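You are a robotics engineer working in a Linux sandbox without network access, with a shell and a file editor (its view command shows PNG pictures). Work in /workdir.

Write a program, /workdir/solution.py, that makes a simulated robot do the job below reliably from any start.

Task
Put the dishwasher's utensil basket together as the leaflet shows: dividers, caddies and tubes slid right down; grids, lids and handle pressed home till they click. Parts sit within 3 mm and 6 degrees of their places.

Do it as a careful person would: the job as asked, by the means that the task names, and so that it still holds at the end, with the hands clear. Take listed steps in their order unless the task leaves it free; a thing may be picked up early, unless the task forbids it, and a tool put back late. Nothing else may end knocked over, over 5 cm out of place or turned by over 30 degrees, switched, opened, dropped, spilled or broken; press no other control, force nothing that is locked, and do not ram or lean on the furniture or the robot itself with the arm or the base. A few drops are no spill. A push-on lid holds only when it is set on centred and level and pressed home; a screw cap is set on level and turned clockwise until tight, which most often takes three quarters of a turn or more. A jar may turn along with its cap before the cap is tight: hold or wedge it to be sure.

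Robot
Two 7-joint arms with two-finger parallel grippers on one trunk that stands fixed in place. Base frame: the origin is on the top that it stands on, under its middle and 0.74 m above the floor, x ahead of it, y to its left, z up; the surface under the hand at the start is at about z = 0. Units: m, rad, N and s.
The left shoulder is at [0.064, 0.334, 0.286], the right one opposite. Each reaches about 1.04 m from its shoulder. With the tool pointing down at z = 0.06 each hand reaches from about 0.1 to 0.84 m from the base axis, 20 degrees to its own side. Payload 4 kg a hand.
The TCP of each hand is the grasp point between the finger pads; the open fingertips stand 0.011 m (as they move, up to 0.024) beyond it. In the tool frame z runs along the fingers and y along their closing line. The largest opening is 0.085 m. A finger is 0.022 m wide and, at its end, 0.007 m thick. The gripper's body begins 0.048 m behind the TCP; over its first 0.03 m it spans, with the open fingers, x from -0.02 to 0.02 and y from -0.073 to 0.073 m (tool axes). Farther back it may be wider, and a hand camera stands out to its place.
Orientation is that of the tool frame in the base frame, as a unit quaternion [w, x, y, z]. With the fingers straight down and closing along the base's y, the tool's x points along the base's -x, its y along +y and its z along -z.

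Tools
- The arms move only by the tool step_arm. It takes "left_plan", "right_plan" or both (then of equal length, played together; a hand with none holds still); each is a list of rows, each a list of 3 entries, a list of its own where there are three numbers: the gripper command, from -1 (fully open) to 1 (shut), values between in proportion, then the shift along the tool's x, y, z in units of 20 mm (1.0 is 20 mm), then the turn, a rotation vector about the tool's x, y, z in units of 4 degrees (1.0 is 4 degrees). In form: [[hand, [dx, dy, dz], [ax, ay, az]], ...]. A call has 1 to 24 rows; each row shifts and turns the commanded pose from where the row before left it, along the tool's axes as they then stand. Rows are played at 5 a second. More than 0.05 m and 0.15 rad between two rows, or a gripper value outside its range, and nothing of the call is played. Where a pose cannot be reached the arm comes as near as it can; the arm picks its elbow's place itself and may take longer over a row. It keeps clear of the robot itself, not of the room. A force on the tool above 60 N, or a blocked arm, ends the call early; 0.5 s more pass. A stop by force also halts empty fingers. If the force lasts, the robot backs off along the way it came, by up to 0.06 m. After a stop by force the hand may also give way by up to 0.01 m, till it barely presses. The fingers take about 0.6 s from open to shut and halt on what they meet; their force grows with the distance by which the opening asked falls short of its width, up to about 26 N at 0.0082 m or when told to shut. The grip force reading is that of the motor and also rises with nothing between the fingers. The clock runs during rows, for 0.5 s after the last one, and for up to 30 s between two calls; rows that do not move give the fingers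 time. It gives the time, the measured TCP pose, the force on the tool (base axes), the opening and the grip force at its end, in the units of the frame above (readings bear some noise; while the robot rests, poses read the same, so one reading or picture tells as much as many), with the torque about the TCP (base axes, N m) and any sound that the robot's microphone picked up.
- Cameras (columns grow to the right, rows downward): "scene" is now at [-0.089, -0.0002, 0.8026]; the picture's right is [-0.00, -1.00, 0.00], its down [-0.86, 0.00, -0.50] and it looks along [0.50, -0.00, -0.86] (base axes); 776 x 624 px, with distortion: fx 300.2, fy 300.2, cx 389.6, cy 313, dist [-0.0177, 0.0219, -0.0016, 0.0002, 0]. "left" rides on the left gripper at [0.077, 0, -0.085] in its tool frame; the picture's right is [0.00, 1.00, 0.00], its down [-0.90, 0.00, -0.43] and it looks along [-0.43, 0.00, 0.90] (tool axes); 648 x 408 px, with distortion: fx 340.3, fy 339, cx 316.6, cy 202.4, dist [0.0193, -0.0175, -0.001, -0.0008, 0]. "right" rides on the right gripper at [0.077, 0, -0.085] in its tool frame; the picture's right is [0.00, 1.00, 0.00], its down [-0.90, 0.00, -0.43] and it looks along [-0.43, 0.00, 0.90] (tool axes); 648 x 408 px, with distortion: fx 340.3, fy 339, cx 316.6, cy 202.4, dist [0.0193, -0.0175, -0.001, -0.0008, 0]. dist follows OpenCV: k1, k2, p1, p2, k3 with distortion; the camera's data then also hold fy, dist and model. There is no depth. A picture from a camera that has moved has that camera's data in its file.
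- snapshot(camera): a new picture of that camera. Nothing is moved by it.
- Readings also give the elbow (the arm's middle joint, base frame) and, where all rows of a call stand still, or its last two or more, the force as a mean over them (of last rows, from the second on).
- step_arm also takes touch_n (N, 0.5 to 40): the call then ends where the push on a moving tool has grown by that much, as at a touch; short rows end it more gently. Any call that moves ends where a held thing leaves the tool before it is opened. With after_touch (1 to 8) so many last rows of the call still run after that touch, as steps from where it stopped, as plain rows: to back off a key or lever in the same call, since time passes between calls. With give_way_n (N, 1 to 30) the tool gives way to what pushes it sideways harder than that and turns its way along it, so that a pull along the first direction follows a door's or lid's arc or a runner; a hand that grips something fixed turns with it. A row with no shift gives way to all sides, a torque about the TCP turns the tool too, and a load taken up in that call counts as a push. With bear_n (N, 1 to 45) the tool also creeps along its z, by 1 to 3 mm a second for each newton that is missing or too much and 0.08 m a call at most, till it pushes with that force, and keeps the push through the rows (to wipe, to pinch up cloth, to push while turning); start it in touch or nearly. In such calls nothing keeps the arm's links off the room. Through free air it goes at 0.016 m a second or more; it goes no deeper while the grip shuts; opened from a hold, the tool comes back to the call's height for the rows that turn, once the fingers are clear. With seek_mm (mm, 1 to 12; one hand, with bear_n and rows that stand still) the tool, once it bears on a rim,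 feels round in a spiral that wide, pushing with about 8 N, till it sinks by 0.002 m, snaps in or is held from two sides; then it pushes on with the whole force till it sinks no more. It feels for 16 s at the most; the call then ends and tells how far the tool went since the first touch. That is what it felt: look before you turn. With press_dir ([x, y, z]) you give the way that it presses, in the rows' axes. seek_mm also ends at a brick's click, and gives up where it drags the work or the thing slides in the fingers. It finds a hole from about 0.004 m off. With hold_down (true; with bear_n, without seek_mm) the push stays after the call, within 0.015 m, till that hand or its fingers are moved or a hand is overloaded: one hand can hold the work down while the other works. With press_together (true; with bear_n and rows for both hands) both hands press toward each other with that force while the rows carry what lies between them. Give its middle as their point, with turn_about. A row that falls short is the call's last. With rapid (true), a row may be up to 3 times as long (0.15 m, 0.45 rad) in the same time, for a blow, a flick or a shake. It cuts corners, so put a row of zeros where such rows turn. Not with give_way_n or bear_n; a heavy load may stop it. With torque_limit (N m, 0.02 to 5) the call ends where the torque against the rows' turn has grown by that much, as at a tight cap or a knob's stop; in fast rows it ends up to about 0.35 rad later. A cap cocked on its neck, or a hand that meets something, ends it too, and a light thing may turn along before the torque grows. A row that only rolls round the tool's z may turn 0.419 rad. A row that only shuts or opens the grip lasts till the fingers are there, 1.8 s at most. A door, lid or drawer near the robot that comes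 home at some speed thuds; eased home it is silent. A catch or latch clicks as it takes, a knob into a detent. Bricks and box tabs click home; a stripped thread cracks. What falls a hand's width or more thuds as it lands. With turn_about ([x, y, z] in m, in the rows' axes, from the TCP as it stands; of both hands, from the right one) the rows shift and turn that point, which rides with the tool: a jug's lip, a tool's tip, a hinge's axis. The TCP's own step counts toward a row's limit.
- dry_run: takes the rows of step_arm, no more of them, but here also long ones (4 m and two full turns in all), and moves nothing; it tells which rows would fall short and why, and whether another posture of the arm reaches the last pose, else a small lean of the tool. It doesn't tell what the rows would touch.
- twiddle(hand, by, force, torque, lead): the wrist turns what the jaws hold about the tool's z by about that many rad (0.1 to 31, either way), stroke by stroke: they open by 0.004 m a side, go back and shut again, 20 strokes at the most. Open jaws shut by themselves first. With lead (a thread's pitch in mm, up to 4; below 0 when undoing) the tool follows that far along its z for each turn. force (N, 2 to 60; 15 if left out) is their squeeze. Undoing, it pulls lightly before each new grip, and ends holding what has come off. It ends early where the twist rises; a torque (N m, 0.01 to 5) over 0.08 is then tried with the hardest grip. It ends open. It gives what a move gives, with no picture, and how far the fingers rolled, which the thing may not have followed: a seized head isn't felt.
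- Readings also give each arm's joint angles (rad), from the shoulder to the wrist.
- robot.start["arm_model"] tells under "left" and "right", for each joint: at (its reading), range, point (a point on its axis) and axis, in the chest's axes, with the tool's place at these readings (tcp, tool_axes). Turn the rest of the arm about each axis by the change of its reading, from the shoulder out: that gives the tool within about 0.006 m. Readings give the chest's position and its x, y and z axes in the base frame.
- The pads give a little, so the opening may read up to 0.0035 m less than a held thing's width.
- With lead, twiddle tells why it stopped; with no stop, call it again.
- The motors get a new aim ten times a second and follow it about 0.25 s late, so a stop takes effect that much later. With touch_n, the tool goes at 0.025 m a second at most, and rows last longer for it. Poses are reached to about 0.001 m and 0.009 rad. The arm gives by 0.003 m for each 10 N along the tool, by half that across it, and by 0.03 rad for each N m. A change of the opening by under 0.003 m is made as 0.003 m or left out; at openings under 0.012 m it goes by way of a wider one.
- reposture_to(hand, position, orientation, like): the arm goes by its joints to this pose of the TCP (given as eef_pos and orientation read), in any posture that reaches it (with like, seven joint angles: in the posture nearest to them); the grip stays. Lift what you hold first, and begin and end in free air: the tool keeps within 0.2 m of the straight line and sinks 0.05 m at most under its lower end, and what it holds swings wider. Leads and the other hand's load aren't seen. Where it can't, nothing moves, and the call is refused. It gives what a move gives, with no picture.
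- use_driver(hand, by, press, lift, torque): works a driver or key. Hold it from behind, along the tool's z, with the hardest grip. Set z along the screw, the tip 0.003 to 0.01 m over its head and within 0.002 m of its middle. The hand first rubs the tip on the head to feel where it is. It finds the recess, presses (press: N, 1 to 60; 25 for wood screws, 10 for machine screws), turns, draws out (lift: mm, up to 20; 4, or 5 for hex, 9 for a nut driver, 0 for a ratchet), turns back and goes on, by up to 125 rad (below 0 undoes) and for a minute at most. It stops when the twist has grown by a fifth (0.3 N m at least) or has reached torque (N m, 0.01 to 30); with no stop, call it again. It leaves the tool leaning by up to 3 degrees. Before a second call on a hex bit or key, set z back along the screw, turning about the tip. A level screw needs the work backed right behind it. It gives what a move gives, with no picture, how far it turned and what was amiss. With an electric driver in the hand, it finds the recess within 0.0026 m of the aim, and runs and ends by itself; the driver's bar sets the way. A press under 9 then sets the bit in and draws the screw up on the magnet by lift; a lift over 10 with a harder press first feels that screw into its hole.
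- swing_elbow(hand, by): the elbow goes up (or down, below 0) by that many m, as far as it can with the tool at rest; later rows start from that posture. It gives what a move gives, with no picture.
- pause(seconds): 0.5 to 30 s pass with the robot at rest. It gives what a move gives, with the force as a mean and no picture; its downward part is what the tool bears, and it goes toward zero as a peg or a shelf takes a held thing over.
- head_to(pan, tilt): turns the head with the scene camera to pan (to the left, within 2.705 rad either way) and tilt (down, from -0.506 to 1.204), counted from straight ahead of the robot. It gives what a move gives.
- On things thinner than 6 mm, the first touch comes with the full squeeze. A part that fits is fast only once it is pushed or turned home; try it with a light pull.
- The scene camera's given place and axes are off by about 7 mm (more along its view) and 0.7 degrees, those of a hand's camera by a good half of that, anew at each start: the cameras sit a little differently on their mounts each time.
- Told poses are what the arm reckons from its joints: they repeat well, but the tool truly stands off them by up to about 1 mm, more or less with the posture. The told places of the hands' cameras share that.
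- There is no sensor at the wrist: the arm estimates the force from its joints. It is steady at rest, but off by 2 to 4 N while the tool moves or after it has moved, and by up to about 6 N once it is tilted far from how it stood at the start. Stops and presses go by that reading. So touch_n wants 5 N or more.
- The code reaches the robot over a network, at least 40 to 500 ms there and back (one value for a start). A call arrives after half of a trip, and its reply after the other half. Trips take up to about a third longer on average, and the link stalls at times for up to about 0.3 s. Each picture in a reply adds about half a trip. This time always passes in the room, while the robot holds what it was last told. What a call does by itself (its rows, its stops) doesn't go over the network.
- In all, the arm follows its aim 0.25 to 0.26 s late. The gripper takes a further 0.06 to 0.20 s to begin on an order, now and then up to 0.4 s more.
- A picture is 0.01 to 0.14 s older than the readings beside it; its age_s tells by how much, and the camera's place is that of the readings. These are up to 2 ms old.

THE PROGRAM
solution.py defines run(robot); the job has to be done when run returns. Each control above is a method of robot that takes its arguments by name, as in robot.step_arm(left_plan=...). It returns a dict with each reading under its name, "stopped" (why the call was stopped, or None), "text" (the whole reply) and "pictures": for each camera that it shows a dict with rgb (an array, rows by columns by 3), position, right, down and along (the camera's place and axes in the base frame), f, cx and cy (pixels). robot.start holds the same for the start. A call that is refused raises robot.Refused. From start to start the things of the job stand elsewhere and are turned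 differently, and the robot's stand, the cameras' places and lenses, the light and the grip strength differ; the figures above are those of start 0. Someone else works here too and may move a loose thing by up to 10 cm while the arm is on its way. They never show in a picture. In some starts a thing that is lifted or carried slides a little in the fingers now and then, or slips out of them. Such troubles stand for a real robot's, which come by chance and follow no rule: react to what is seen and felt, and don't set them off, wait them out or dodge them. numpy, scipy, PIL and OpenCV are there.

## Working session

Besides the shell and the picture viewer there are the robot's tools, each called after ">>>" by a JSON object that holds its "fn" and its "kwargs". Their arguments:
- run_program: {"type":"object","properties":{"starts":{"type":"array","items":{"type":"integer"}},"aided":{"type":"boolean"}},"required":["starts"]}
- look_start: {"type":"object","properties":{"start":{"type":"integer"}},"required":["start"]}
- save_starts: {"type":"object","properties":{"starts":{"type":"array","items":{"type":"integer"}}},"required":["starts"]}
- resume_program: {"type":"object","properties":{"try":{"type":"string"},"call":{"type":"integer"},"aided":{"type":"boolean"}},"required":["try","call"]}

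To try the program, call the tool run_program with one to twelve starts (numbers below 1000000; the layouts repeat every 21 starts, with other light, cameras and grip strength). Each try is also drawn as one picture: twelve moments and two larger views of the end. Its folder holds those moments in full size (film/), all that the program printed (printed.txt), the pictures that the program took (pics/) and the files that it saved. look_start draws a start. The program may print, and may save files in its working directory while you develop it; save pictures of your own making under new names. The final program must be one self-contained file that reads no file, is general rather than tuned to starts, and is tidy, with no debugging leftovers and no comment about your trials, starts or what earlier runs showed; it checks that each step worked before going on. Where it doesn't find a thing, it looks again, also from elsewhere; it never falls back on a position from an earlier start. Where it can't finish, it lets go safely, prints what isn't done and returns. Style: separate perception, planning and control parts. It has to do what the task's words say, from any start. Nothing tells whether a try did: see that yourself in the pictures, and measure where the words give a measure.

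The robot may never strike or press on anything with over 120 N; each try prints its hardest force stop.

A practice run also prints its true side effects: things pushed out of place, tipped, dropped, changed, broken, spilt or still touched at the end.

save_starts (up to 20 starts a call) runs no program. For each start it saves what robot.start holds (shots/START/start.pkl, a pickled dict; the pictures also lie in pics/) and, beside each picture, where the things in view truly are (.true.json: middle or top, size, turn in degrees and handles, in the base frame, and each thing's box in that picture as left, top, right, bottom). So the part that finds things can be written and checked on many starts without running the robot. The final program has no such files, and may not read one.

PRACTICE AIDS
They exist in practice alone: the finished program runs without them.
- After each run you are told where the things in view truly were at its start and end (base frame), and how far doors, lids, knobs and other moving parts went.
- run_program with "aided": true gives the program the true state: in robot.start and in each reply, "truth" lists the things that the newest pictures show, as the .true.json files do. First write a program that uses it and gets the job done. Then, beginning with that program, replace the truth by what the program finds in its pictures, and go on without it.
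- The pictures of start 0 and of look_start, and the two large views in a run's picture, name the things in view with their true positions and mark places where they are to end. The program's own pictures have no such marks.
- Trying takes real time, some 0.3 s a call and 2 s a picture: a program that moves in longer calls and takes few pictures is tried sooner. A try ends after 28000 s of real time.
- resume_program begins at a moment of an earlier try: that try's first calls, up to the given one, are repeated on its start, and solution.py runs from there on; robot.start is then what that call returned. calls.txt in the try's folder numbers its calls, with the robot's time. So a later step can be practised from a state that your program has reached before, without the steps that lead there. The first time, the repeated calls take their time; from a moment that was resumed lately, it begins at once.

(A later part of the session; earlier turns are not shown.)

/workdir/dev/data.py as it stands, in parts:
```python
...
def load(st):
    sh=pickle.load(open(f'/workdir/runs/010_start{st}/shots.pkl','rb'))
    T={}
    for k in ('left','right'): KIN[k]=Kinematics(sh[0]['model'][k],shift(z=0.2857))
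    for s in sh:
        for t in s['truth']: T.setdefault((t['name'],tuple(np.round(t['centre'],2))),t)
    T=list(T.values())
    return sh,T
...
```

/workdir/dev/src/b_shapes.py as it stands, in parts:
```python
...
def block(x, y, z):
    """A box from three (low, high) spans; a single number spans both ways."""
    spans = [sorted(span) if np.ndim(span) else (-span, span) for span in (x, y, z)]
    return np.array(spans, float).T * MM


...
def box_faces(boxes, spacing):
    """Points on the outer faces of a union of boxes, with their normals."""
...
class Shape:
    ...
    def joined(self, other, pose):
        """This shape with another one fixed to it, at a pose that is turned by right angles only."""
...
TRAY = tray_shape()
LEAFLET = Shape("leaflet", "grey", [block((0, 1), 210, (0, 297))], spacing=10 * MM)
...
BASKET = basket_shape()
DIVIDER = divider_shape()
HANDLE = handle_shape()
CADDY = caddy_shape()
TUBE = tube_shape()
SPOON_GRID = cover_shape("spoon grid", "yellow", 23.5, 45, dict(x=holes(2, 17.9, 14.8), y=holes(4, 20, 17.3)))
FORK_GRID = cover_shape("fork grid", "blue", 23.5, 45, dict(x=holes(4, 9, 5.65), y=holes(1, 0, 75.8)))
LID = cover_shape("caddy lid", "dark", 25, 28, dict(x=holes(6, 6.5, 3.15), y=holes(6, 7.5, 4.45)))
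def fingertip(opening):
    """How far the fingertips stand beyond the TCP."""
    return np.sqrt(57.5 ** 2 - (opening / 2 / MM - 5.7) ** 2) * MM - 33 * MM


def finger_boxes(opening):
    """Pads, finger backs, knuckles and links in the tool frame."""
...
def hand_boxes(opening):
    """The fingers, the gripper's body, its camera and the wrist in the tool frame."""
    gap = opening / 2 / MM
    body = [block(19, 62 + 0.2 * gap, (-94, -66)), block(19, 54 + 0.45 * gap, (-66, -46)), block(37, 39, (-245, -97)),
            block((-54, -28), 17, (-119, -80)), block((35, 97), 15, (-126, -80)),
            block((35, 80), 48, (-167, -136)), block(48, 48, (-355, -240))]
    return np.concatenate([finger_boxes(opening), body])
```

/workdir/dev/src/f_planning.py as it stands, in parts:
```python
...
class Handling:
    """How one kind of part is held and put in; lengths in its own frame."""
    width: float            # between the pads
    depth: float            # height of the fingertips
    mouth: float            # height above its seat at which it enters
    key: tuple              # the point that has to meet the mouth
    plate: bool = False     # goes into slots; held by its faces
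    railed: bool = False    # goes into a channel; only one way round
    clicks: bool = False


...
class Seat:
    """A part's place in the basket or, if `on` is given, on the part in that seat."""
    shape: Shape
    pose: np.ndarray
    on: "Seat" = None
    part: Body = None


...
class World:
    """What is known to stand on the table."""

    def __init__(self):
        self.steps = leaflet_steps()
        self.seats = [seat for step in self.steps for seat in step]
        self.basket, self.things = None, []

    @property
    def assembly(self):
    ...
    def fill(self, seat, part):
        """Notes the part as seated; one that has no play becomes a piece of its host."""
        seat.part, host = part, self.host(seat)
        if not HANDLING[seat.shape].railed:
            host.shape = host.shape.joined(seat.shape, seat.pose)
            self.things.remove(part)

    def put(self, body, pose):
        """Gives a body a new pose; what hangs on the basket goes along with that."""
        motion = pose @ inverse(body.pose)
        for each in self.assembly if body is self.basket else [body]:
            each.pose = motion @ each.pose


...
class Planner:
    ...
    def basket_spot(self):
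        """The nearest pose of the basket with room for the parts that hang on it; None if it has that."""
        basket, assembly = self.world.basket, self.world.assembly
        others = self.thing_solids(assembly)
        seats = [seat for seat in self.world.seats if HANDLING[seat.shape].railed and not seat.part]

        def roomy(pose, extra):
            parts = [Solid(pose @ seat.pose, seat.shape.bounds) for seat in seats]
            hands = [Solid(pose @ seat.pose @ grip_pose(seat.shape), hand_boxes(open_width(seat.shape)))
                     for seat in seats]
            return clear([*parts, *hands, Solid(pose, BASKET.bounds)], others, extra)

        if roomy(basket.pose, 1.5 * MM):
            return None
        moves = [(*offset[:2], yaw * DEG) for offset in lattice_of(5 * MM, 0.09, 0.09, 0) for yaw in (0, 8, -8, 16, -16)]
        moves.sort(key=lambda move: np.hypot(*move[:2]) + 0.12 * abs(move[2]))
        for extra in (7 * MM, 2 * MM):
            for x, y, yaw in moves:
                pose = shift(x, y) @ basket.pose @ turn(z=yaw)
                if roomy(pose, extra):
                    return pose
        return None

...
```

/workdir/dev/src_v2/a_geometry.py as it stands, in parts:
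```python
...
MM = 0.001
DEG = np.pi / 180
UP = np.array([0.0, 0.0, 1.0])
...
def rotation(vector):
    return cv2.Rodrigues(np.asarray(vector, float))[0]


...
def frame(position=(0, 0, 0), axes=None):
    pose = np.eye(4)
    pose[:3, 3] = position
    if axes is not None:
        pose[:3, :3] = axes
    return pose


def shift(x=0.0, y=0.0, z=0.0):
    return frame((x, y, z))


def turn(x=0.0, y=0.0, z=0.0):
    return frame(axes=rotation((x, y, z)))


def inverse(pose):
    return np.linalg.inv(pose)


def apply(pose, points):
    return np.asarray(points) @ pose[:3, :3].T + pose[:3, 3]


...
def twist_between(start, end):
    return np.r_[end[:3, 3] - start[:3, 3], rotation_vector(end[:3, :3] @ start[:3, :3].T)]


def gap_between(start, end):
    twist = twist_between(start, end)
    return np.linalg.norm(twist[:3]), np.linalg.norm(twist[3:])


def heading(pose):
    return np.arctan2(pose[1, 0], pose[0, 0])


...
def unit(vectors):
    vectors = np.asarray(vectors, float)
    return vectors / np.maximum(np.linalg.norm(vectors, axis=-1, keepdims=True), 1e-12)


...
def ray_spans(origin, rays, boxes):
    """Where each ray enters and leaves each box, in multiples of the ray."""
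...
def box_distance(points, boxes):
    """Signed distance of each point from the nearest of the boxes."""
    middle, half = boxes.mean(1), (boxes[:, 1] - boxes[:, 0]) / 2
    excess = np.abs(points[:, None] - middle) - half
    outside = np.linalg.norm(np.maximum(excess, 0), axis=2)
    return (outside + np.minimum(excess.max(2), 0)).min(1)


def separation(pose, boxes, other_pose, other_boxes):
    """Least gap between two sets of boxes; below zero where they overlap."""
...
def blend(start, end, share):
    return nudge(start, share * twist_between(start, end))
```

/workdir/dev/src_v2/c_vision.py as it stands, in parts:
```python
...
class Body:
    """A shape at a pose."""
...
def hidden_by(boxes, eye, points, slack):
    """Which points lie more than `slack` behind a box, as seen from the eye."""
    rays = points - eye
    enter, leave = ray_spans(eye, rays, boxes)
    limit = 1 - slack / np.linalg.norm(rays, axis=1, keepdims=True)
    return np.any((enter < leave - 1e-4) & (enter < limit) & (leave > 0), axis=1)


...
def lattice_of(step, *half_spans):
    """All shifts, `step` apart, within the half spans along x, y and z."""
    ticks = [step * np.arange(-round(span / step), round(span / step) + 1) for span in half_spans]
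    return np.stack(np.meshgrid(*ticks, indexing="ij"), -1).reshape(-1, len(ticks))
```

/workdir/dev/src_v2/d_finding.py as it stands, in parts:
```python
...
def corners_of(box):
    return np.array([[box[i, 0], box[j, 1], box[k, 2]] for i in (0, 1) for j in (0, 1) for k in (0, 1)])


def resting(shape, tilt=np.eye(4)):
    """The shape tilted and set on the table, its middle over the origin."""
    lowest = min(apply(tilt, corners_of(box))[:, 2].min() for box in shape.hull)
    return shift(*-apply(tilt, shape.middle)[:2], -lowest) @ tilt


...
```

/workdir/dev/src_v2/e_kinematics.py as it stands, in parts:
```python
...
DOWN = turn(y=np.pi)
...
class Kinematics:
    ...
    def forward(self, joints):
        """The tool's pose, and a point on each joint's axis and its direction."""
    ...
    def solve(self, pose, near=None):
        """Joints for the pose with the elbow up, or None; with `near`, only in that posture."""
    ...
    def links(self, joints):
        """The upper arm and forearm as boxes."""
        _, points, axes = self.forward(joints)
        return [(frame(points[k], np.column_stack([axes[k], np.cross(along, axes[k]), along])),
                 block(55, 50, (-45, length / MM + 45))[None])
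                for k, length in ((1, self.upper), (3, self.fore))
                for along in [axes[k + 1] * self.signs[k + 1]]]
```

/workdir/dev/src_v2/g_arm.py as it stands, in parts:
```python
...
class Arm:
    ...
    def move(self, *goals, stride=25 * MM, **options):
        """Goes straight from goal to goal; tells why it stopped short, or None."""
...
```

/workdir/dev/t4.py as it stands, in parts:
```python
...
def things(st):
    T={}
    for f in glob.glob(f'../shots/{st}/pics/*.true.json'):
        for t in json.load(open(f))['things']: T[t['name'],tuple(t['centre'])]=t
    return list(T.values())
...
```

View /tmp/o.png

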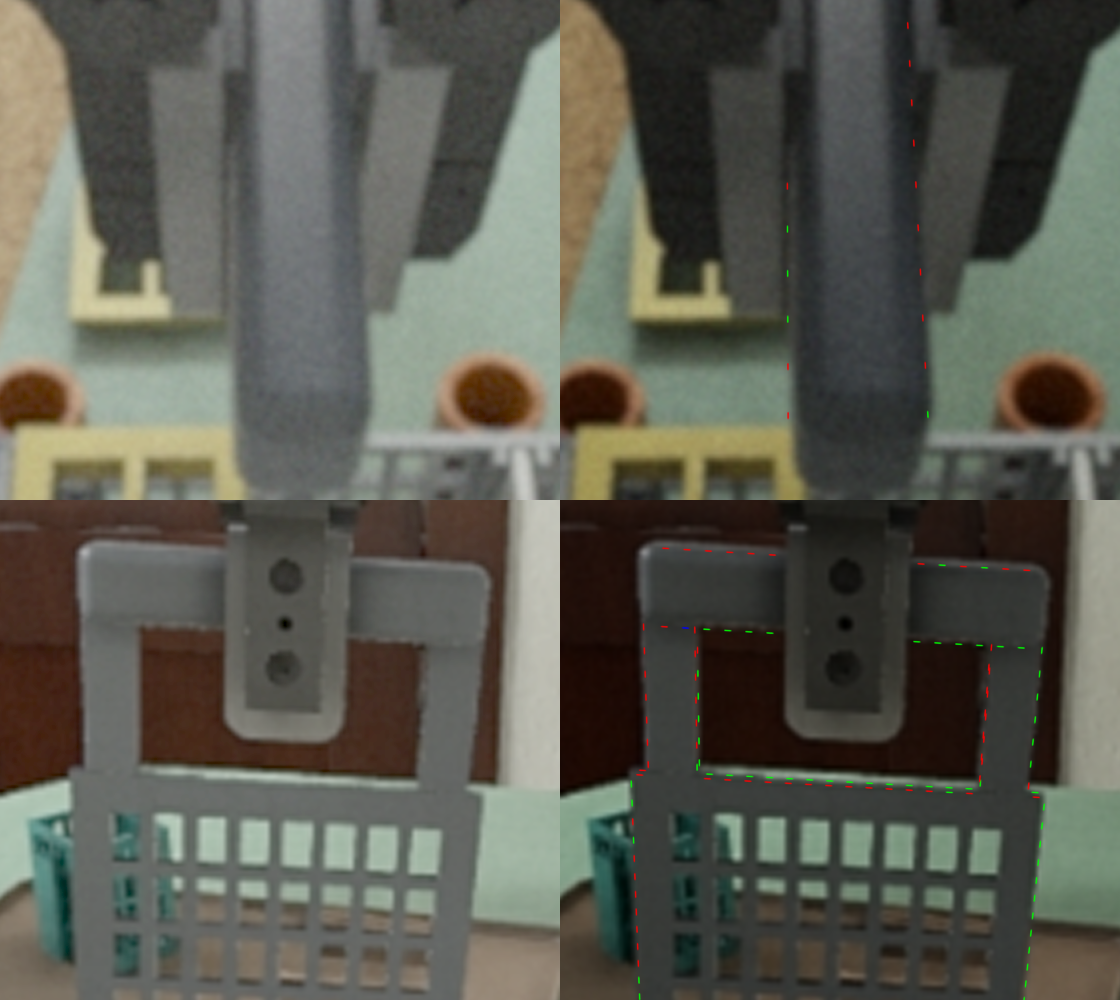

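```bash
cd /workdir/dev
git init -q . 2>/dev/null; rm src/f_planning.py src/g_arm.py src/h_job.py
cat > src/f_world.py <<'E'
from e_kinematics import *  #DEV


# ======================================================================
# Planning: what the leaflet asks for
# ======================================================================

HALF_TURN = turn(z=np.pi)


@dataclass(frozen=True)
class Handling:
    """How one kind of part is held and put in; lengths in its own frame."""
    width: float            # between the pads
    depth: float            # height of the fingertips
    mouth: float            # height above its seat at which it enters
    key: tuple              # the point that has to meet the mouth
    plate: bool = False     # goes into slots; held by its faces
    railed: bool = False    # goes into a channel; only one way round
    clicks: bool = False

    @property
    def turns(self):
        return [np.eye(4)] if self.railed else [np.eye(4), HALF_TURN]


COVER = Handling(6 * MM, 12 * MM, 8 * MM, (0, 0, 0), clicks=True)
HANDLING = {
    DIVIDER: Handling(3 * MM, 64 * MM, 96 * MM, (0, 41.5 * MM, 0), plate=True),
    HANDLE: Handling(10 * MM, 126 * MM, 96 * MM, (0, 41.5 * MM, 0), plate=True, clicks=True),
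    CADDY: Handling(56 * MM, 45 * MM, 56 * MM, (-30.7 * MM, 0, 6 * MM), railed=True),
    TUBE: Handling(24 * MM, 60 * MM, 56 * MM, (-17.7 * MM, 0, 6 * MM), railed=True),
    SPOON_GRID: COVER, FORK_GRID: COVER, LID: COVER,
}


@dataclass(eq=False)
class Seat:
    """A part's place in the basket or, if `on` is given, on the part in that seat."""
    shape: Shape
    pose: np.ndarray
    on: "Seat" = None
    part: Body = None


def leaflet_seats():
    """All seats, in the order of the leaflet's steps."""
    def pair(shape, x, y, z, mirrored=False, yaw=0.0):
        return [Seat(shape, shift(side * x * MM, y * MM, z * MM) @ turn(z=yaw + np.pi * (mirrored and side < 0)))
                for side in (1, -1)]

    caddies = pair(CADDY, 134.7, 0, 0, mirrored=True)
    return [*pair(DIVIDER, 52, 0, 4), *pair(SPOON_GRID, 26, 0, 92), *pair(FORK_GRID, 78, 0, 92), *caddies,
            *(Seat(LID, shift(z=62 * MM), caddy) for caddy in caddies),
            *pair(TUBE, 52, -65.3, 0, yaw=-np.pi / 2), Seat(HANDLE, shift(z=4 * MM))]


class World:
    """What is known to stand on the table."""

    def __init__(self):
        self.seats = leaflet_seats()
        self.basket, self.things = None, []

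    @property
    def assembly(self):
        return [self.basket, *(seat.part for seat in self.seats if seat.part in self.things)]

    def next_seats(self):
        """The empty seats of the first step that isn't done."""
        empty = [seat for seat in self.seats if not seat.part]
        return [seat for seat in empty if seat.shape is empty[0].shape]

    def loose(self, shape):
        return [body for body in self.things if body.shape is shape and body not in self.assembly]

    def missing(self, shape):
        wanted = {LEAFLET: 1, TRAY: 2}.get(shape) or sum(seat.shape is shape and not seat.part for seat in self.seats)
        return wanted - len(self.loose(shape))

    def host(self, seat):
        return seat.on.part if seat.on else self.basket

    def offset(self, seat, part):
        """How far the part's middle stands from its place in the seat, as a twist in the seat's frame."""
        middle = frame(part.shape.middle)
        relative = inverse(self.host(seat).pose @ seat.pose) @ part.pose
        return min((twist_between(middle, relative @ way @ middle) for way in HANDLING[part.shape].turns),
                   key=lambda twist: np.linalg.norm(twist[3:]))

    def sits_in(self, seat, part, height):
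        """Whether the part is true to the seat, and no more than that height above it."""
        offset = self.offset(seat, part)
        return np.linalg.norm(offset[:2]) < 3 * MM and np.linalg.norm(offset[3:]) < 6 * DEG and offset[2] < height

    def fill(self, seat, part):
        """Notes the part as seated; one that has no play becomes a piece of its host."""
        seat.part, host = part, self.host(seat)
        if not HANDLING[seat.shape].railed:
            host.shape = host.shape.joined(seat.shape, seat.pose)
            self.things.remove(part)

    def loosen_dividers(self):
        """Counts the dividers as loose again, since only their weight holds them in."""
        self.basket.shape = BASKET
        for seat in self.seats:
            if seat.part and seat.shape is DIVIDER:
                self.things.append(Body(DIVIDER, self.basket.pose @ seat.pose))
                seat.part = None
            elif seat.part and not seat.on and not HANDLING[seat.shape].railed:
                self.basket.shape = self.basket.shape.joined(seat.shape, seat.pose)

    def put(self, body, pose):
        """Gives a body a new pose; what hangs on the basket goes along with that."""
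        motion = pose @ inverse(body.pose)
        for each in self.assembly if body is self.basket else [body]:
            each.pose = motion @ each.pose


# ======================================================================
# Planning: grips
# ======================================================================

WIDEST = 85 * MM


@dataclass(eq=False)
class Grip:
    """A way to hold a thing, in the thing's frame."""
    pose: np.ndarray        # of the tool
    width: float            # between the pads
    retreat: np.ndarray     # the shift that takes the open fingers well clear of the thing
    cost: float
    seating: bool = False   # whether the part can be put into its seat like this

    @property
    def opening(self):
        return min(self.width + 20 * MM, WIDEST)

    def backed(self, share=1.0):
        return frame(share * self.retreat) @ self.pose


def seating_grips(shape):
    """Grips from above, upright first and then leaning about the closing line."""
    handling, grips = HANDLING[shape], []
    retreat = UP * (shape.bounds[1, 2] - handling.depth + 30 * MM)
    for lean, way in product(np.radians([0, 12, -12, 22, -22, 31, -31, 39, -39]), handling.turns):
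        depth = handling.depth + (11 * MM * abs(np.sin(lean)) if handling is COVER else 0)
        pose = way @ shift(z=depth) @ turn(z=-np.pi / 2 * handling.plate) @ turn(y=lean) @ DOWN
        grips.append(Grip(pose @ shift(z=-fingertip(handling.width)), handling.width, retreat,
                          abs(lean) / (12 * DEG), seating=True))
    return grips


def pinch_sites(shape):
    """Middle, closing line and width wherever two opposite faces fit between the pads."""
    for point, normal in zip(*box_faces(shape.hull, 20 * MM)):
        enter, leave = ray_spans(point, -normal[None], shape.hull)
        widths = leave[(enter < leave) & (leave > 2 * MM) & (leave < WIDEST - 1.5 * MM) & (normal.sum() > 0)]
        for width in np.unique(widths.astype(float).round(5)):
            if box_distance(point - normal[None] * (width + 0.2 * MM), shape.hull)[0] > 0:
                yield point - normal * width / 2, normal, width


def pinches(body, leans=(0, 20, -20, 40, -40)):
    """Grips on the body as it lies, leaning by these degrees from the steepest; the best first."""
    shape, down, grips = body.shape, -body.pose[2, :3], []
    for middle, closing, width in pinch_sites(shape):
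        steepest = down - closing * (down @ closing)
        if np.linalg.norm(steepest) < 0.35:
            continue
        lever = np.linalg.norm(np.cross(middle - shape.middle, closing))
        for lean, side, beyond in product(np.radians(leans), (1, -1), (12 * MM, 1.5 * MM)):
            ahead = rotation(closing * lean) @ unit(steepest)
            axes = np.column_stack([np.cross(side * closing, ahead), side * closing, ahead])
            pose = frame(middle, axes) @ shift(z=beyond - fingertip(width))
            if separation(pose, hand_boxes(width + 2 * MM), np.eye(4), shape.hull) > 0:
                depth = beyond + ((middle - corners_of(shape.bounds)) @ ahead).max()
                cost = (lever / (25 * MM) + np.arccos(np.clip(ahead @ down, -1, 1)) / (20 * DEG)
                        + 1.5 * (beyond < 5 * MM) + 1.5 * (width > WIDEST - 5 * MM))
                grips.append(Grip(pose, width, -ahead * (depth + 30 * MM), cost))
    return sorted(grips, key=lambda grip: grip.cost)
E
cat > src/g_routes.py <<'E'
from f_world import *  #DEV


# ======================================================================
# Planning: keeping clear
# ======================================================================

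CARRY_HEIGHT = 0.135


class Solid:
    """Boxes at a pose, and the room to leave around them."""

    def __init__(self, pose, boxes, margin=0.0):
        self.pose, self.boxes, self.margin = pose, np.reshape(boxes, (-1, 2, 3)), margin
        middles = apply(pose, self.boxes.mean(1))
        halves = (self.boxes[:, 1] - self.boxes[:, 0]) / 2 @ np.abs(pose[:3, :3]).T
        self.low, self.high = (middles - halves).min(0), (middles + halves).max(0)

    def gap(self, other):
        return separation(self.pose, self.boxes, other.pose, other.boxes)

    def meets(self, other, extra=0.0):
        margin = self.margin + other.margin + extra
        return max((self.low - other.high).max(), (other.low - self.high).max()) < margin and self.gap(other) < margin


def clear(solids, obstacles, extra=0.0):
    return not any(solid.meets(obstacle, extra) for solid in solids for obstacle in obstacles)


TABLE = Solid(np.eye(4), block(2000, 2000, (-50, 0)), 1 * MM)
MAST = Solid(np.eye(4), block((-130, 70), 45, (0, 850)), 8 * MM)
UNSURVEYED = [Solid(np.eye(4), block(2000, 2000, (0, 170))), Solid(np.eye(4), block((630, 2000), 2000, (0, 270)))]


def hand_solids(arm, tool, opening=None):
    """The hand and what it holds; with an opening given, the empty hand."""
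    solids = [Solid(tool, hand_boxes(arm.opening if opening is None else opening))]
    if arm.load and opening is None:
        solids.append(Solid(tool @ arm.held, arm.load.shape.bounds))
    return solids


def arm_solids(arm, joints, opening=None, margin=0.0):
    solids = [Solid(*link) for link in arm.kinematics.links(joints)]
    solids += hand_solids(arm, arm.kinematics.forward(joints)[0], opening)
    for solid in solids:
        solid.margin = margin
    return solids


def base_solid(arm):
    return Solid(frame(arm.kinematics.shoulder * (1, 1, 0)), block(46, 46, (0, 335)), 10 * MM)


def park_pose(arm):
    side = np.sign(arm.kinematics.shoulder[1])
    return shift(0.27, 0.6 * side, 0.31) @ turn(z=-side * 130 * DEG) @ DOWN


def look_pose(arm, target, azimuth, elevation, distance):
    """The tool's pose that has its camera look at the target from this direction, past the fingers."""
    eye = target + distance * rotation((0, 0, azimuth)) @ rotation((0, -elevation, 0))[:, 0]
    return frame(eye) @ turn(z=azimuth + np.pi) @ turn(y=elevation - 70 * DEG) @ DOWN @ frame(-arm.camera[:3, 3])


def swing_legs(kinematics, start, end):
    """A swing cut into legs in which the tool keeps near the straight line."""
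    places = np.array([kinematics.forward(joints)[0][:3, 3] for joints in np.linspace(start, end, 9)])
    straying = np.linalg.norm(places - np.linspace(places[0], places[-1], 9), axis=1).max()
    if straying < 0.18 and places[:, 2].min() > places[[0, -1], 2].min() - 0.04:
        return [end]
    return swing_legs(kinematics, start, (start + end) / 2) + swing_legs(kinematics, (start + end) / 2, end)


class Space:
    """Where the arms can be and go."""

    def __init__(self, world, arms):
        self.world, self.arms = world, arms
        self.unknown = UNSURVEYED
        self.random = np.random.default_rng(0)

    def other(self, arm):
        return next(other for other in self.arms if other is not arm)

    def thing_solids(self, without=()):
        held = [arm.load for arm in self.arms]
        solids = [Solid(body.pose, body.shape.hull, 2.5 * MM) for body in self.world.things
                  if body not in without and body not in held]
        for leaflet in self.world.loose(LEAFLET):
            behind = frame(leaflet.pose[:3, 3]) @ turn(z=heading(leaflet.pose))
            solids += [Solid(leaflet.pose, block((0, 60), 210, (0, 297)), 6 * MM),
                       Solid(behind, block((190, 900), 2000, (0, 2000)))]
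        return solids

    def obstacles(self, arm, without=(), parked=False):
        """All that the arm has to keep clear of; the other arm where it is, or parked."""
        other = self.other(arm)
        joints = other.kinematics.solve(park_pose(other)) if parked else other.joints
        return [TABLE, MAST, base_solid(other), *arm_solids(other, joints, margin=25 * MM),
                *self.unknown, *self.thing_solids(without)]

    @staticmethod
    def stands_clear(arm, joints, obstacles, opening=None, extra=0.0):
        solids = arm_solids(arm, joints, opening)
        return clear(solids, obstacles, extra) and clear(solids[2:], [base_solid(arm), solids[0]], extra)

    def reachable(self, arm, pose, obstacles):
        joints = arm.kinematics.solve(pose)
        return joints is not None and self.stands_clear(arm, joints, obstacles, extra=8 * MM)

    def effort(self, arm, poses, obstacles, opening=None):
        """How awkward it is for the arm to go through these poses; infinite if it can't."""
        joints, worst = None, 0.0
        for pose in poses:
            joints = arm.kinematics.solve(pose, joints)
            if joints is None or not self.stands_clear(arm, joints, obstacles, opening):
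                return np.inf
            tightness = 10 * max(0.0, 0.15 - arm.kinematics.room(joints)) + 4 * max(0.0, 0.9 - abs(joints[3]))
            worst = max(worst, tightness + 3 * abs(joints[2]))
        return worst

    @staticmethod
    def raised(arm, pose, near=None):
        """The pose moved up till the hand and its load are at carrying height, or as far as it reaches."""
        for rise in np.arange(CARRY_HEIGHT - min(solid.low[2] for solid in hand_solids(arm, pose)), 1 * MM, -10 * MM):
            if arm.kinematics.solve(shift(z=rise) @ pose, near) is not None:
                return shift(z=rise) @ pose
        return pose

    def goes_straight(self, arm, goal):
        obstacles = self.obstacles(arm)
        postures = [arm.kinematics.solve(blend(arm.aim, goal, share), arm.joints) for share in (0.25, 0.5, 0.75, 1)]
        return all(joints is not None and self.stands_clear(arm, joints, obstacles) for joints in postures)

    def route(self, arm, goal):
        """Postures to swing through, the last of them at the goal; None if no way is found."""
        start, end = arm.joints, arm.kinematics.solve(goal)
        obstacles = [copy(obstacle) for obstacle in self.obstacles(arm)]
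        for solid, obstacle in product(arm_solids(arm, start), obstacles):
            if solid.meets(obstacle):
                obstacle.margin = solid.gap(obstacle)

        def is_free(joints):
            way_gone = min(np.abs(joints - start).max(), np.abs(joints - end).max())
            return self.stands_clear(arm, joints, obstacles, extra=min(40 * MM * way_gone - 2 * MM, 10 * MM))

        def joins(first, second):
            count = 2 + int(np.abs(second - first).max() / 0.04)
            return all(map(is_free, self.random.permutation(np.linspace(first, second, count))))

        if end is None or not is_free(end):
            return None
        path = [start, end] if joins(start, end) else self.detour(arm, start, end, is_free, joins)
        return path and [leg for ends in zip(path, path[1:]) for leg in swing_legs(arm.kinematics, *ends)]

    def detour(self, arm, start, end, is_free, joins, count=300):
        """Grows paths from both ends through postures near the direct swing, till they meet."""
        noise = self.random.normal(0, (0.5, 0.3, 0.15, 0.4, 0.3, 0.4, 0.5), (count, 7))
        shares = self.random.uniform(0, 1, (count, 1))
        trees = [[start]], [[end]]
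        for via in start + shares * (end - start) + noise * np.linspace(0.2, 1.6, count)[:, None]:
            if arm.kinematics.room(via) < 0.04 or not is_free(via):
                continue
            nearest = [[tree[0], *sorted(tree[1:], key=lambda path: np.abs(path[-1] - via).max())[:2]] for tree in trees]
            paths = [next(([*path, via] for path in tried if joins(path[-1], via)), None) for tried in nearest]
            if all(paths):
                return paths[0] + paths[1][-2::-1]
            for tree, path in zip(trees, paths):
                tree += [path] if path else []
        return None

    def watch_poses(self, arm, points, lowest):
        """Poses from which this arm's camera sees the points while the other hand works down to `lowest`."""
        worker = self.other(arm)
        blockers = [*self.thing_solids(), Solid(worker.pose, hand_boxes(worker.opening))]
        closing, options = np.arctan2(*worker.pose[1::-1, 1]), []
        for turned, elevation, distance in product(np.radians(range(0, 360, 15)), (32, 42), (0.3, 0.37)):
            pose = look_pose(arm, points.mean(0), closing + turned, elevation * DEG, distance)
            eye = (pose @ arm.camera)[:3, 3]
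            hidden = np.any([hidden_by(solid.boxes, apply(inverse(solid.pose), eye),
                                       apply(inverse(solid.pose), points), 1 * MM) for solid in blockers], axis=0)
            own_side = unit(eye - points.mean(0)) @ unit(arm.kinematics.shoulder - worker.kinematics.shoulder)
            cost = hidden.mean() + 0.4 * np.sin(turned) ** 2 - 0.15 * own_side + elevation / 200 + distance
            if hidden.mean() < 0.7:
                options.append((cost, pose))
        obstacles = self.obstacles(arm)
        for share in (0.5, 1):
            joints = worker.kinematics.solve(blend(worker.pose, lowest, share), worker.joints)
            obstacles += [] if joints is None else arm_solids(worker, joints, margin=25 * MM)
        return (pose for _, pose in sorted(options, key=lambda option: option[0]) if self.reachable(arm, pose, obstacles))

    def open_spots(self, without):
        """Places on the bare table before the robot, those with most room around them first."""
        spots = lattice_of(0.03, 0.15, 0.3, 0) + (0.3, 0, 0)
        others = [*self.thing_solids(without), MAST, *map(base_solid, self.arms),
                  Solid(self.world.basket.pose, block(165, (-80, 50), (0, 100)))]
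        room = np.min([box_distance(apply(inverse(solid.pose), spots + UP * height), solid.boxes)
                       for solid in others for height in (3 * MM, 40 * MM)], axis=0)
        merits = np.minimum(room, 0.1) - 0.25 * np.linalg.norm(spots - (0.3, 0.03, 0), axis=1)
        return spots[np.argsort(-merits)[:4]]
E
cat > src/h_ways.py <<'E'
from g_routes import *  #DEV


# ======================================================================
# Planning: how a part gets to its seat
# ======================================================================

MEETING_PLACE = np.array([0.36, 0.0, 0.27])
POURING_ANGLE = 130 * DEG


@dataclass
class Pick:
    arm: object
    part: Body
    grip: Grip
    cost: float


@dataclass
class Placing:
    """Where a held part goes next: into a seat, into the other hand or, with neither, onto the table."""
    goal: np.ndarray        # in the frame of the seat's host, or else in the base frame
    cost: float
    seat: Seat = None
    taking: Grip = None


def cheapest(options):
    return min((option for option in options if option and option.cost < np.inf),
               key=lambda option: option.cost, default=None)


def approach(pose, grip):
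    """Poses of the tool on its way off a thing at this pose, with the grip opened."""
    away = unit(pose[:3, :3] @ grip.retreat)
    poses = [frame(away * distance) @ pose @ grip.pose for distance in (0 if grip.seating else 3.5 * MM, 0.03, 0.07)]
    return [*poses, shift(z=0.06) @ poses[-1]]


class Planner:
    def __init__(self, world, space):
        self.world, self.space = world, space
        self.failed = []        # poses of the tool at which something went wrong

    def failures_at(self, tool):
        gaps = [gap_between(tool, pose) for pose in self.failed]
        return sum(distance < 8 * MM and angle < 8 * DEG for distance, angle in gaps)

    def picks(self, part, grips):
        """The ways to take hold of the part with these grips."""
        itself = [Solid(part.pose, part.shape.hull, 0.3 * MM)]
        around = [TABLE, *self.space.thing_solids([part])]
        obstacles = {arm: self.space.obstacles(arm, [part], parked=True) + itself for arm in self.space.arms}
        for grip in grips:
            poses = approach(part.pose, grip)
            if not clear([Solid(poses[0], finger_boxes(grip.width))], around):
                continue
            ways = []
            for arm in self.space.arms:
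                across = 1.5 * (part.middle[1] * arm.kinematics.shoulder[1] < -0.03)
                effort = self.space.effort(arm, poses, obstacles[arm], grip.opening)
                ways += [Pick(arm, part, grip, grip.cost + across + effort)] if effort < np.inf else []
            yield from sorted(ways, key=lambda way: way.cost)

    def direct_pick(self, part, seats):
        """The best way to take the part straight to one of the seats, or None."""
        ways = []
        for pick in self.picks(part, seating_grips(part.shape)):
            if not ways or pick.cost < cheapest(ways).cost:
                seating = self.seating(pick.arm, part, pick.grip, seats)
                setbacks = 3 * self.failures_at(part.pose @ pick.grip.pose)
                ways += [replace(pick, cost=pick.cost + seating.cost + setbacks)] if seating else []
        return cheapest(ways)

    def best_pick(self, parts, seats):
        """A pick that leads to a seat, at once or by a second grip; failing that, one that moves a part."""
        direct, fallback = cheapest(self.direct_pick(part, seats) for part in parts), None
        if direct:
            return direct
        for part in parts:
            grips = [grip for grip in pinches(part) if not self.failures_at(part.pose @ grip.pose)]
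            fallback = fallback or next(self.picks(part, grips), None)
            useful = (grip for grip in grips if self.stands_up(part, grip) or any(self.takings(part, grip)))
            for pick in islice(self.picks(part, useful), 30):
                if self.onward(pick.arm, part, pick.grip, seats):
                    return pick
        return fallback

    def onward(self, arm, part, grip, seats):
        """What brings a part that is held like this nearer to a seat, or None."""
        return (self.seating(arm, part, grip, seats) or self.stopover(arm, part, grip, seats)
                or self.handover(arm, part, grip, seats))

    def seating(self, arm, part, grip, seats):
        if not grip.seating:
            return None
        obstacles, ways = self.space.obstacles(arm, [part], parked=True), []
        for seat, way in product(seats, HANDLING[part.shape].turns):
            goal = seat.pose @ way
            pose = self.world.host(seat).pose @ goal
            effort = self.space.effort(arm, approach(pose, grip), obstacles, grip.width + 10 * MM)
            camera_outward = part.shape is LID and (goal @ grip.pose)[0, 0] > 0
            failures = self.failures_at(pose @ grip.pose)
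            ways += [Placing(goal, effort + 2 * camera_outward + 3 * failures, seat)] if failures < 2 else []
        return cheapest(ways)

    @staticmethod
    def stands_up(part, grip):
        """Whether the part can be stood on the table from this grip."""
        return not HANDLING[part.shape].plate and Solid(grip.pose, hand_boxes(grip.opening)).low[2] > 1 * MM

    def stopover(self, arm, part, grip, seats):
        """Where to stand the part so that it can be taken straight to a seat from there, or None."""
        if not self.stands_up(part, grip):
            return None
        obstacles, start = self.space.obstacles(arm, [part], parked=True), part.pose
        for spot in self.space.open_spots([part]):
            ways = []
            for yaw in range(0, 360, 45):
                part.pose = goal = frame(spot) @ turn(z=yaw * DEG)
                effort = self.space.effort(arm, approach(goal, grip), obstacles, grip.opening)
                if effort < np.inf and clear([Solid(goal, part.shape.bounds)], self.space.thing_solids([part]), 8 * MM):
                    pick = self.direct_pick(part, seats)
                    ways += [Placing(goal, effort + pick.cost)] if pick else []
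            part.pose = start
            if ways:
                return cheapest(ways)
        return None

    @staticmethod
    def takings(part, grip):
        """The seating grips that a second hand can take while the first one has this grip."""
        first = [Solid(grip.backed(share), hand_boxes(opening))
                 for share, opening in ((0, grip.width), (0, grip.opening), (0.5, grip.opening))]
        return (taking for taking in seating_grips(part.shape)[:10]
                if clear([Solid(taking.backed(share), hand_boxes(taking.opening)) for share in (0, 0.5)], first, 8 * MM))

    def handover(self, arm, part, grip, seats):
        """Where in the air the other hand can take the part over and go on to a seat, or None."""
        taker = self.space.other(arm)
        takings = (taking for taking in self.takings(part, grip) if self.seating(taker, part, taking, seats))
        obstacles = {each: self.space.obstacles(each, [part], parked=True) for each in (arm, taker)}
        across = unit(taker.kinematics.shoulder - arm.kinematics.shoulder)
        ways = []
        for taking, axes in product(islice(takings, 2), Rotation.random(1500, 0).as_matrix()):
            giving_way, taking_way = axes @ grip.pose[:3, 2], axes @ taking.pose[:3, 2]
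            if max(giving_way[2], taking_way[2]) > 0.15 or unit(giving_way - taking_way) @ across < 0.75:
                continue
            goal = frame(MEETING_PLACE, axes) @ frame(-part.shape.middle)
            paths = {arm: [goal @ grip.backed(share) for share in (0, 2)],
                     taker: [goal @ taking.backed(share) for share in (0, 1, 2)]}
            effort = sum(self.space.effort(each, paths[each], obstacles[each], WIDEST) for each in paths)
            if effort < np.inf:
                giving, coming = (arm_solids(each, each.kinematics.solve(paths[each][0]), WIDEST) for each in paths)
                if clear(giving[:2], coming, 40 * MM) and clear(coming[:2], giving, 40 * MM):
                    ways.append(Placing(goal, taking.cost + effort + giving_way[2] + taking_way[2], taking=taking))
        return cheapest(ways)

    def laying(self, arm, part, grip):
        """Where to lay the held part down in the open, as flat as the hand allows; or None."""
        obstacles = self.space.obstacles(arm, [part], parked=True)
        roll = 50 * DEG * (HANDLING[part.shape].plate and grip.width < 20 * MM)
        tilt = frame(axes=(turn(x=roll) @ DOWN @ inverse(grip.pose))[:3, :3])
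        rest = resting(part.shape, np.eye(4) if self.stands_up(part, grip) and grip.seating else tilt)
        rest = shift(z=max(0.0, -Solid(rest @ grip.pose, hand_boxes(grip.width)).low[2])) @ rest
        for spot in self.space.open_spots([part]):
            goals = [frame(spot) @ turn(z=yaw * DEG) @ rest for yaw in range(0, 360, 30)]
            way = cheapest(Placing(goal, self.space.effort(arm, approach(goal, grip), obstacles, grip.opening))
                           for goal in goals
                           if clear([Solid(goal, part.shape.bounds)], self.space.thing_solids([part])))
            if way:
                return way
        return None

    def basket_spot(self):
        """The nearest pose of the basket with room for the parts that hang on it; None if it has that."""
        basket = self.world.basket
        others = self.space.thing_solids(self.world.assembly)
        needs = [(np.eye(4), BASKET.bounds)]
        for seat in self.world.seats:
            if HANDLING[seat.shape].railed:
                grip = seating_grips(seat.shape)[0]
                needs += [(seat.pose, seat.shape.bounds), (seat.pose @ grip.pose, hand_boxes(grip.opening))]

        def is_roomy(pose, extra):
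            return clear((Solid(pose @ place, boxes) for place, boxes in needs), others, extra)

        if is_roomy(basket.pose, 1.5 * MM):
            return None
        moves = [(*offset[:2], yaw * DEG) for offset in lattice_of(5 * MM, 0.09, 0.09, 0) for yaw in (0, 8, -8, 16, -16)]
        moves.sort(key=lambda move: np.hypot(*move[:2]) + 0.12 * abs(move[2]))
        for extra, (x, y, yaw) in product((7 * MM, 2 * MM), moves):
            pose = shift(x, y) @ basket.pose @ turn(z=yaw)
            if is_roomy(pose, extra):
                return pose
        return None

    def basket_slide(self, goal):
        """A pick with which the basket can be slid to the goal, or None."""
        basket = self.world.basket
        for pick in self.picks(basket, [grip for grip in pinches(basket, leans=[0]) if abs(grip.pose[1, 1]) > 0.9]):
            obstacles = self.space.obstacles(pick.arm, self.world.assembly, parked=True)
            if self.space.effort(pick.arm, approach(goal, pick.grip), obstacles, pick.grip.opening) < 1:
                return pick
        return None

    def pouring(self):
        """A pick of the basket, a spot on the table and the basket's poses that tip it out there; or None."""
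        basket = self.world.basket
        grips = [grip for grip in pinches(basket, leans=(50, -50))
                 if abs(grip.pose[1, 1]) > 0.9 and not self.failures_at(basket.pose @ grip.pose)]
        dividers = sum(seat.pose[0, 3] for seat in self.world.seats if seat.part and seat.shape is DIVIDER)
        grips.sort(key=lambda grip: grip.cost + 2 * (dividers * grip.pose[0, 2] > 0))
        others = self.space.thing_solids(self.world.assembly)
        for pick in islice(self.picks(basket, grips), 16):
            obstacles = self.space.obstacles(pick.arm, self.world.assembly, parked=True)
            for spot in self.space.open_spots([]):
                ways = []
                for yaw in range(0, 360, 20):
                    poses = pouring_poses(frame(spot) @ turn(z=yaw * DEG), np.sign(pick.grip.pose[0, 2]))
                    if clear((Solid(pose, basket.shape.bounds) for pose in poses), [*others, MAST], 10 * MM):
                        tools = [pose @ pick.grip.pose for pose in poses]
                        ways.append(Placing(poses, self.space.effort(pick.arm, tools, obstacles, pick.grip.width)))
                if cheapest(ways):
                    return pick, spot, cheapest(ways).goal
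        return None


def pouring_poses(spot, end):
    """Poses that tip the basket over its end (1 or -1) along the spot's x, and then draw it off."""
    lip, poses = np.array([end * BASKET.bounds[1, 0], 0, BASKET.bounds[1, 2]]), []
    for angle in np.linspace(0, POURING_ANGLE, 11):
        tipped = turn(y=angle) @ turn(z=np.pi * (end < 0)) @ frame(-lip)
        height = np.interp(angle, (0, np.pi / 2), (CARRY_HEIGHT, 25 * MM))
        poses.append(spot @ shift(-55 * MM, 0, height - Solid(tipped, BASKET.bounds).low[2]) @ tipped)
    return [*poses, spot @ shift(-30 * MM, 0, 70 * MM) @ inverse(spot) @ poses[-1]]
E
```

```text
(no output)
```

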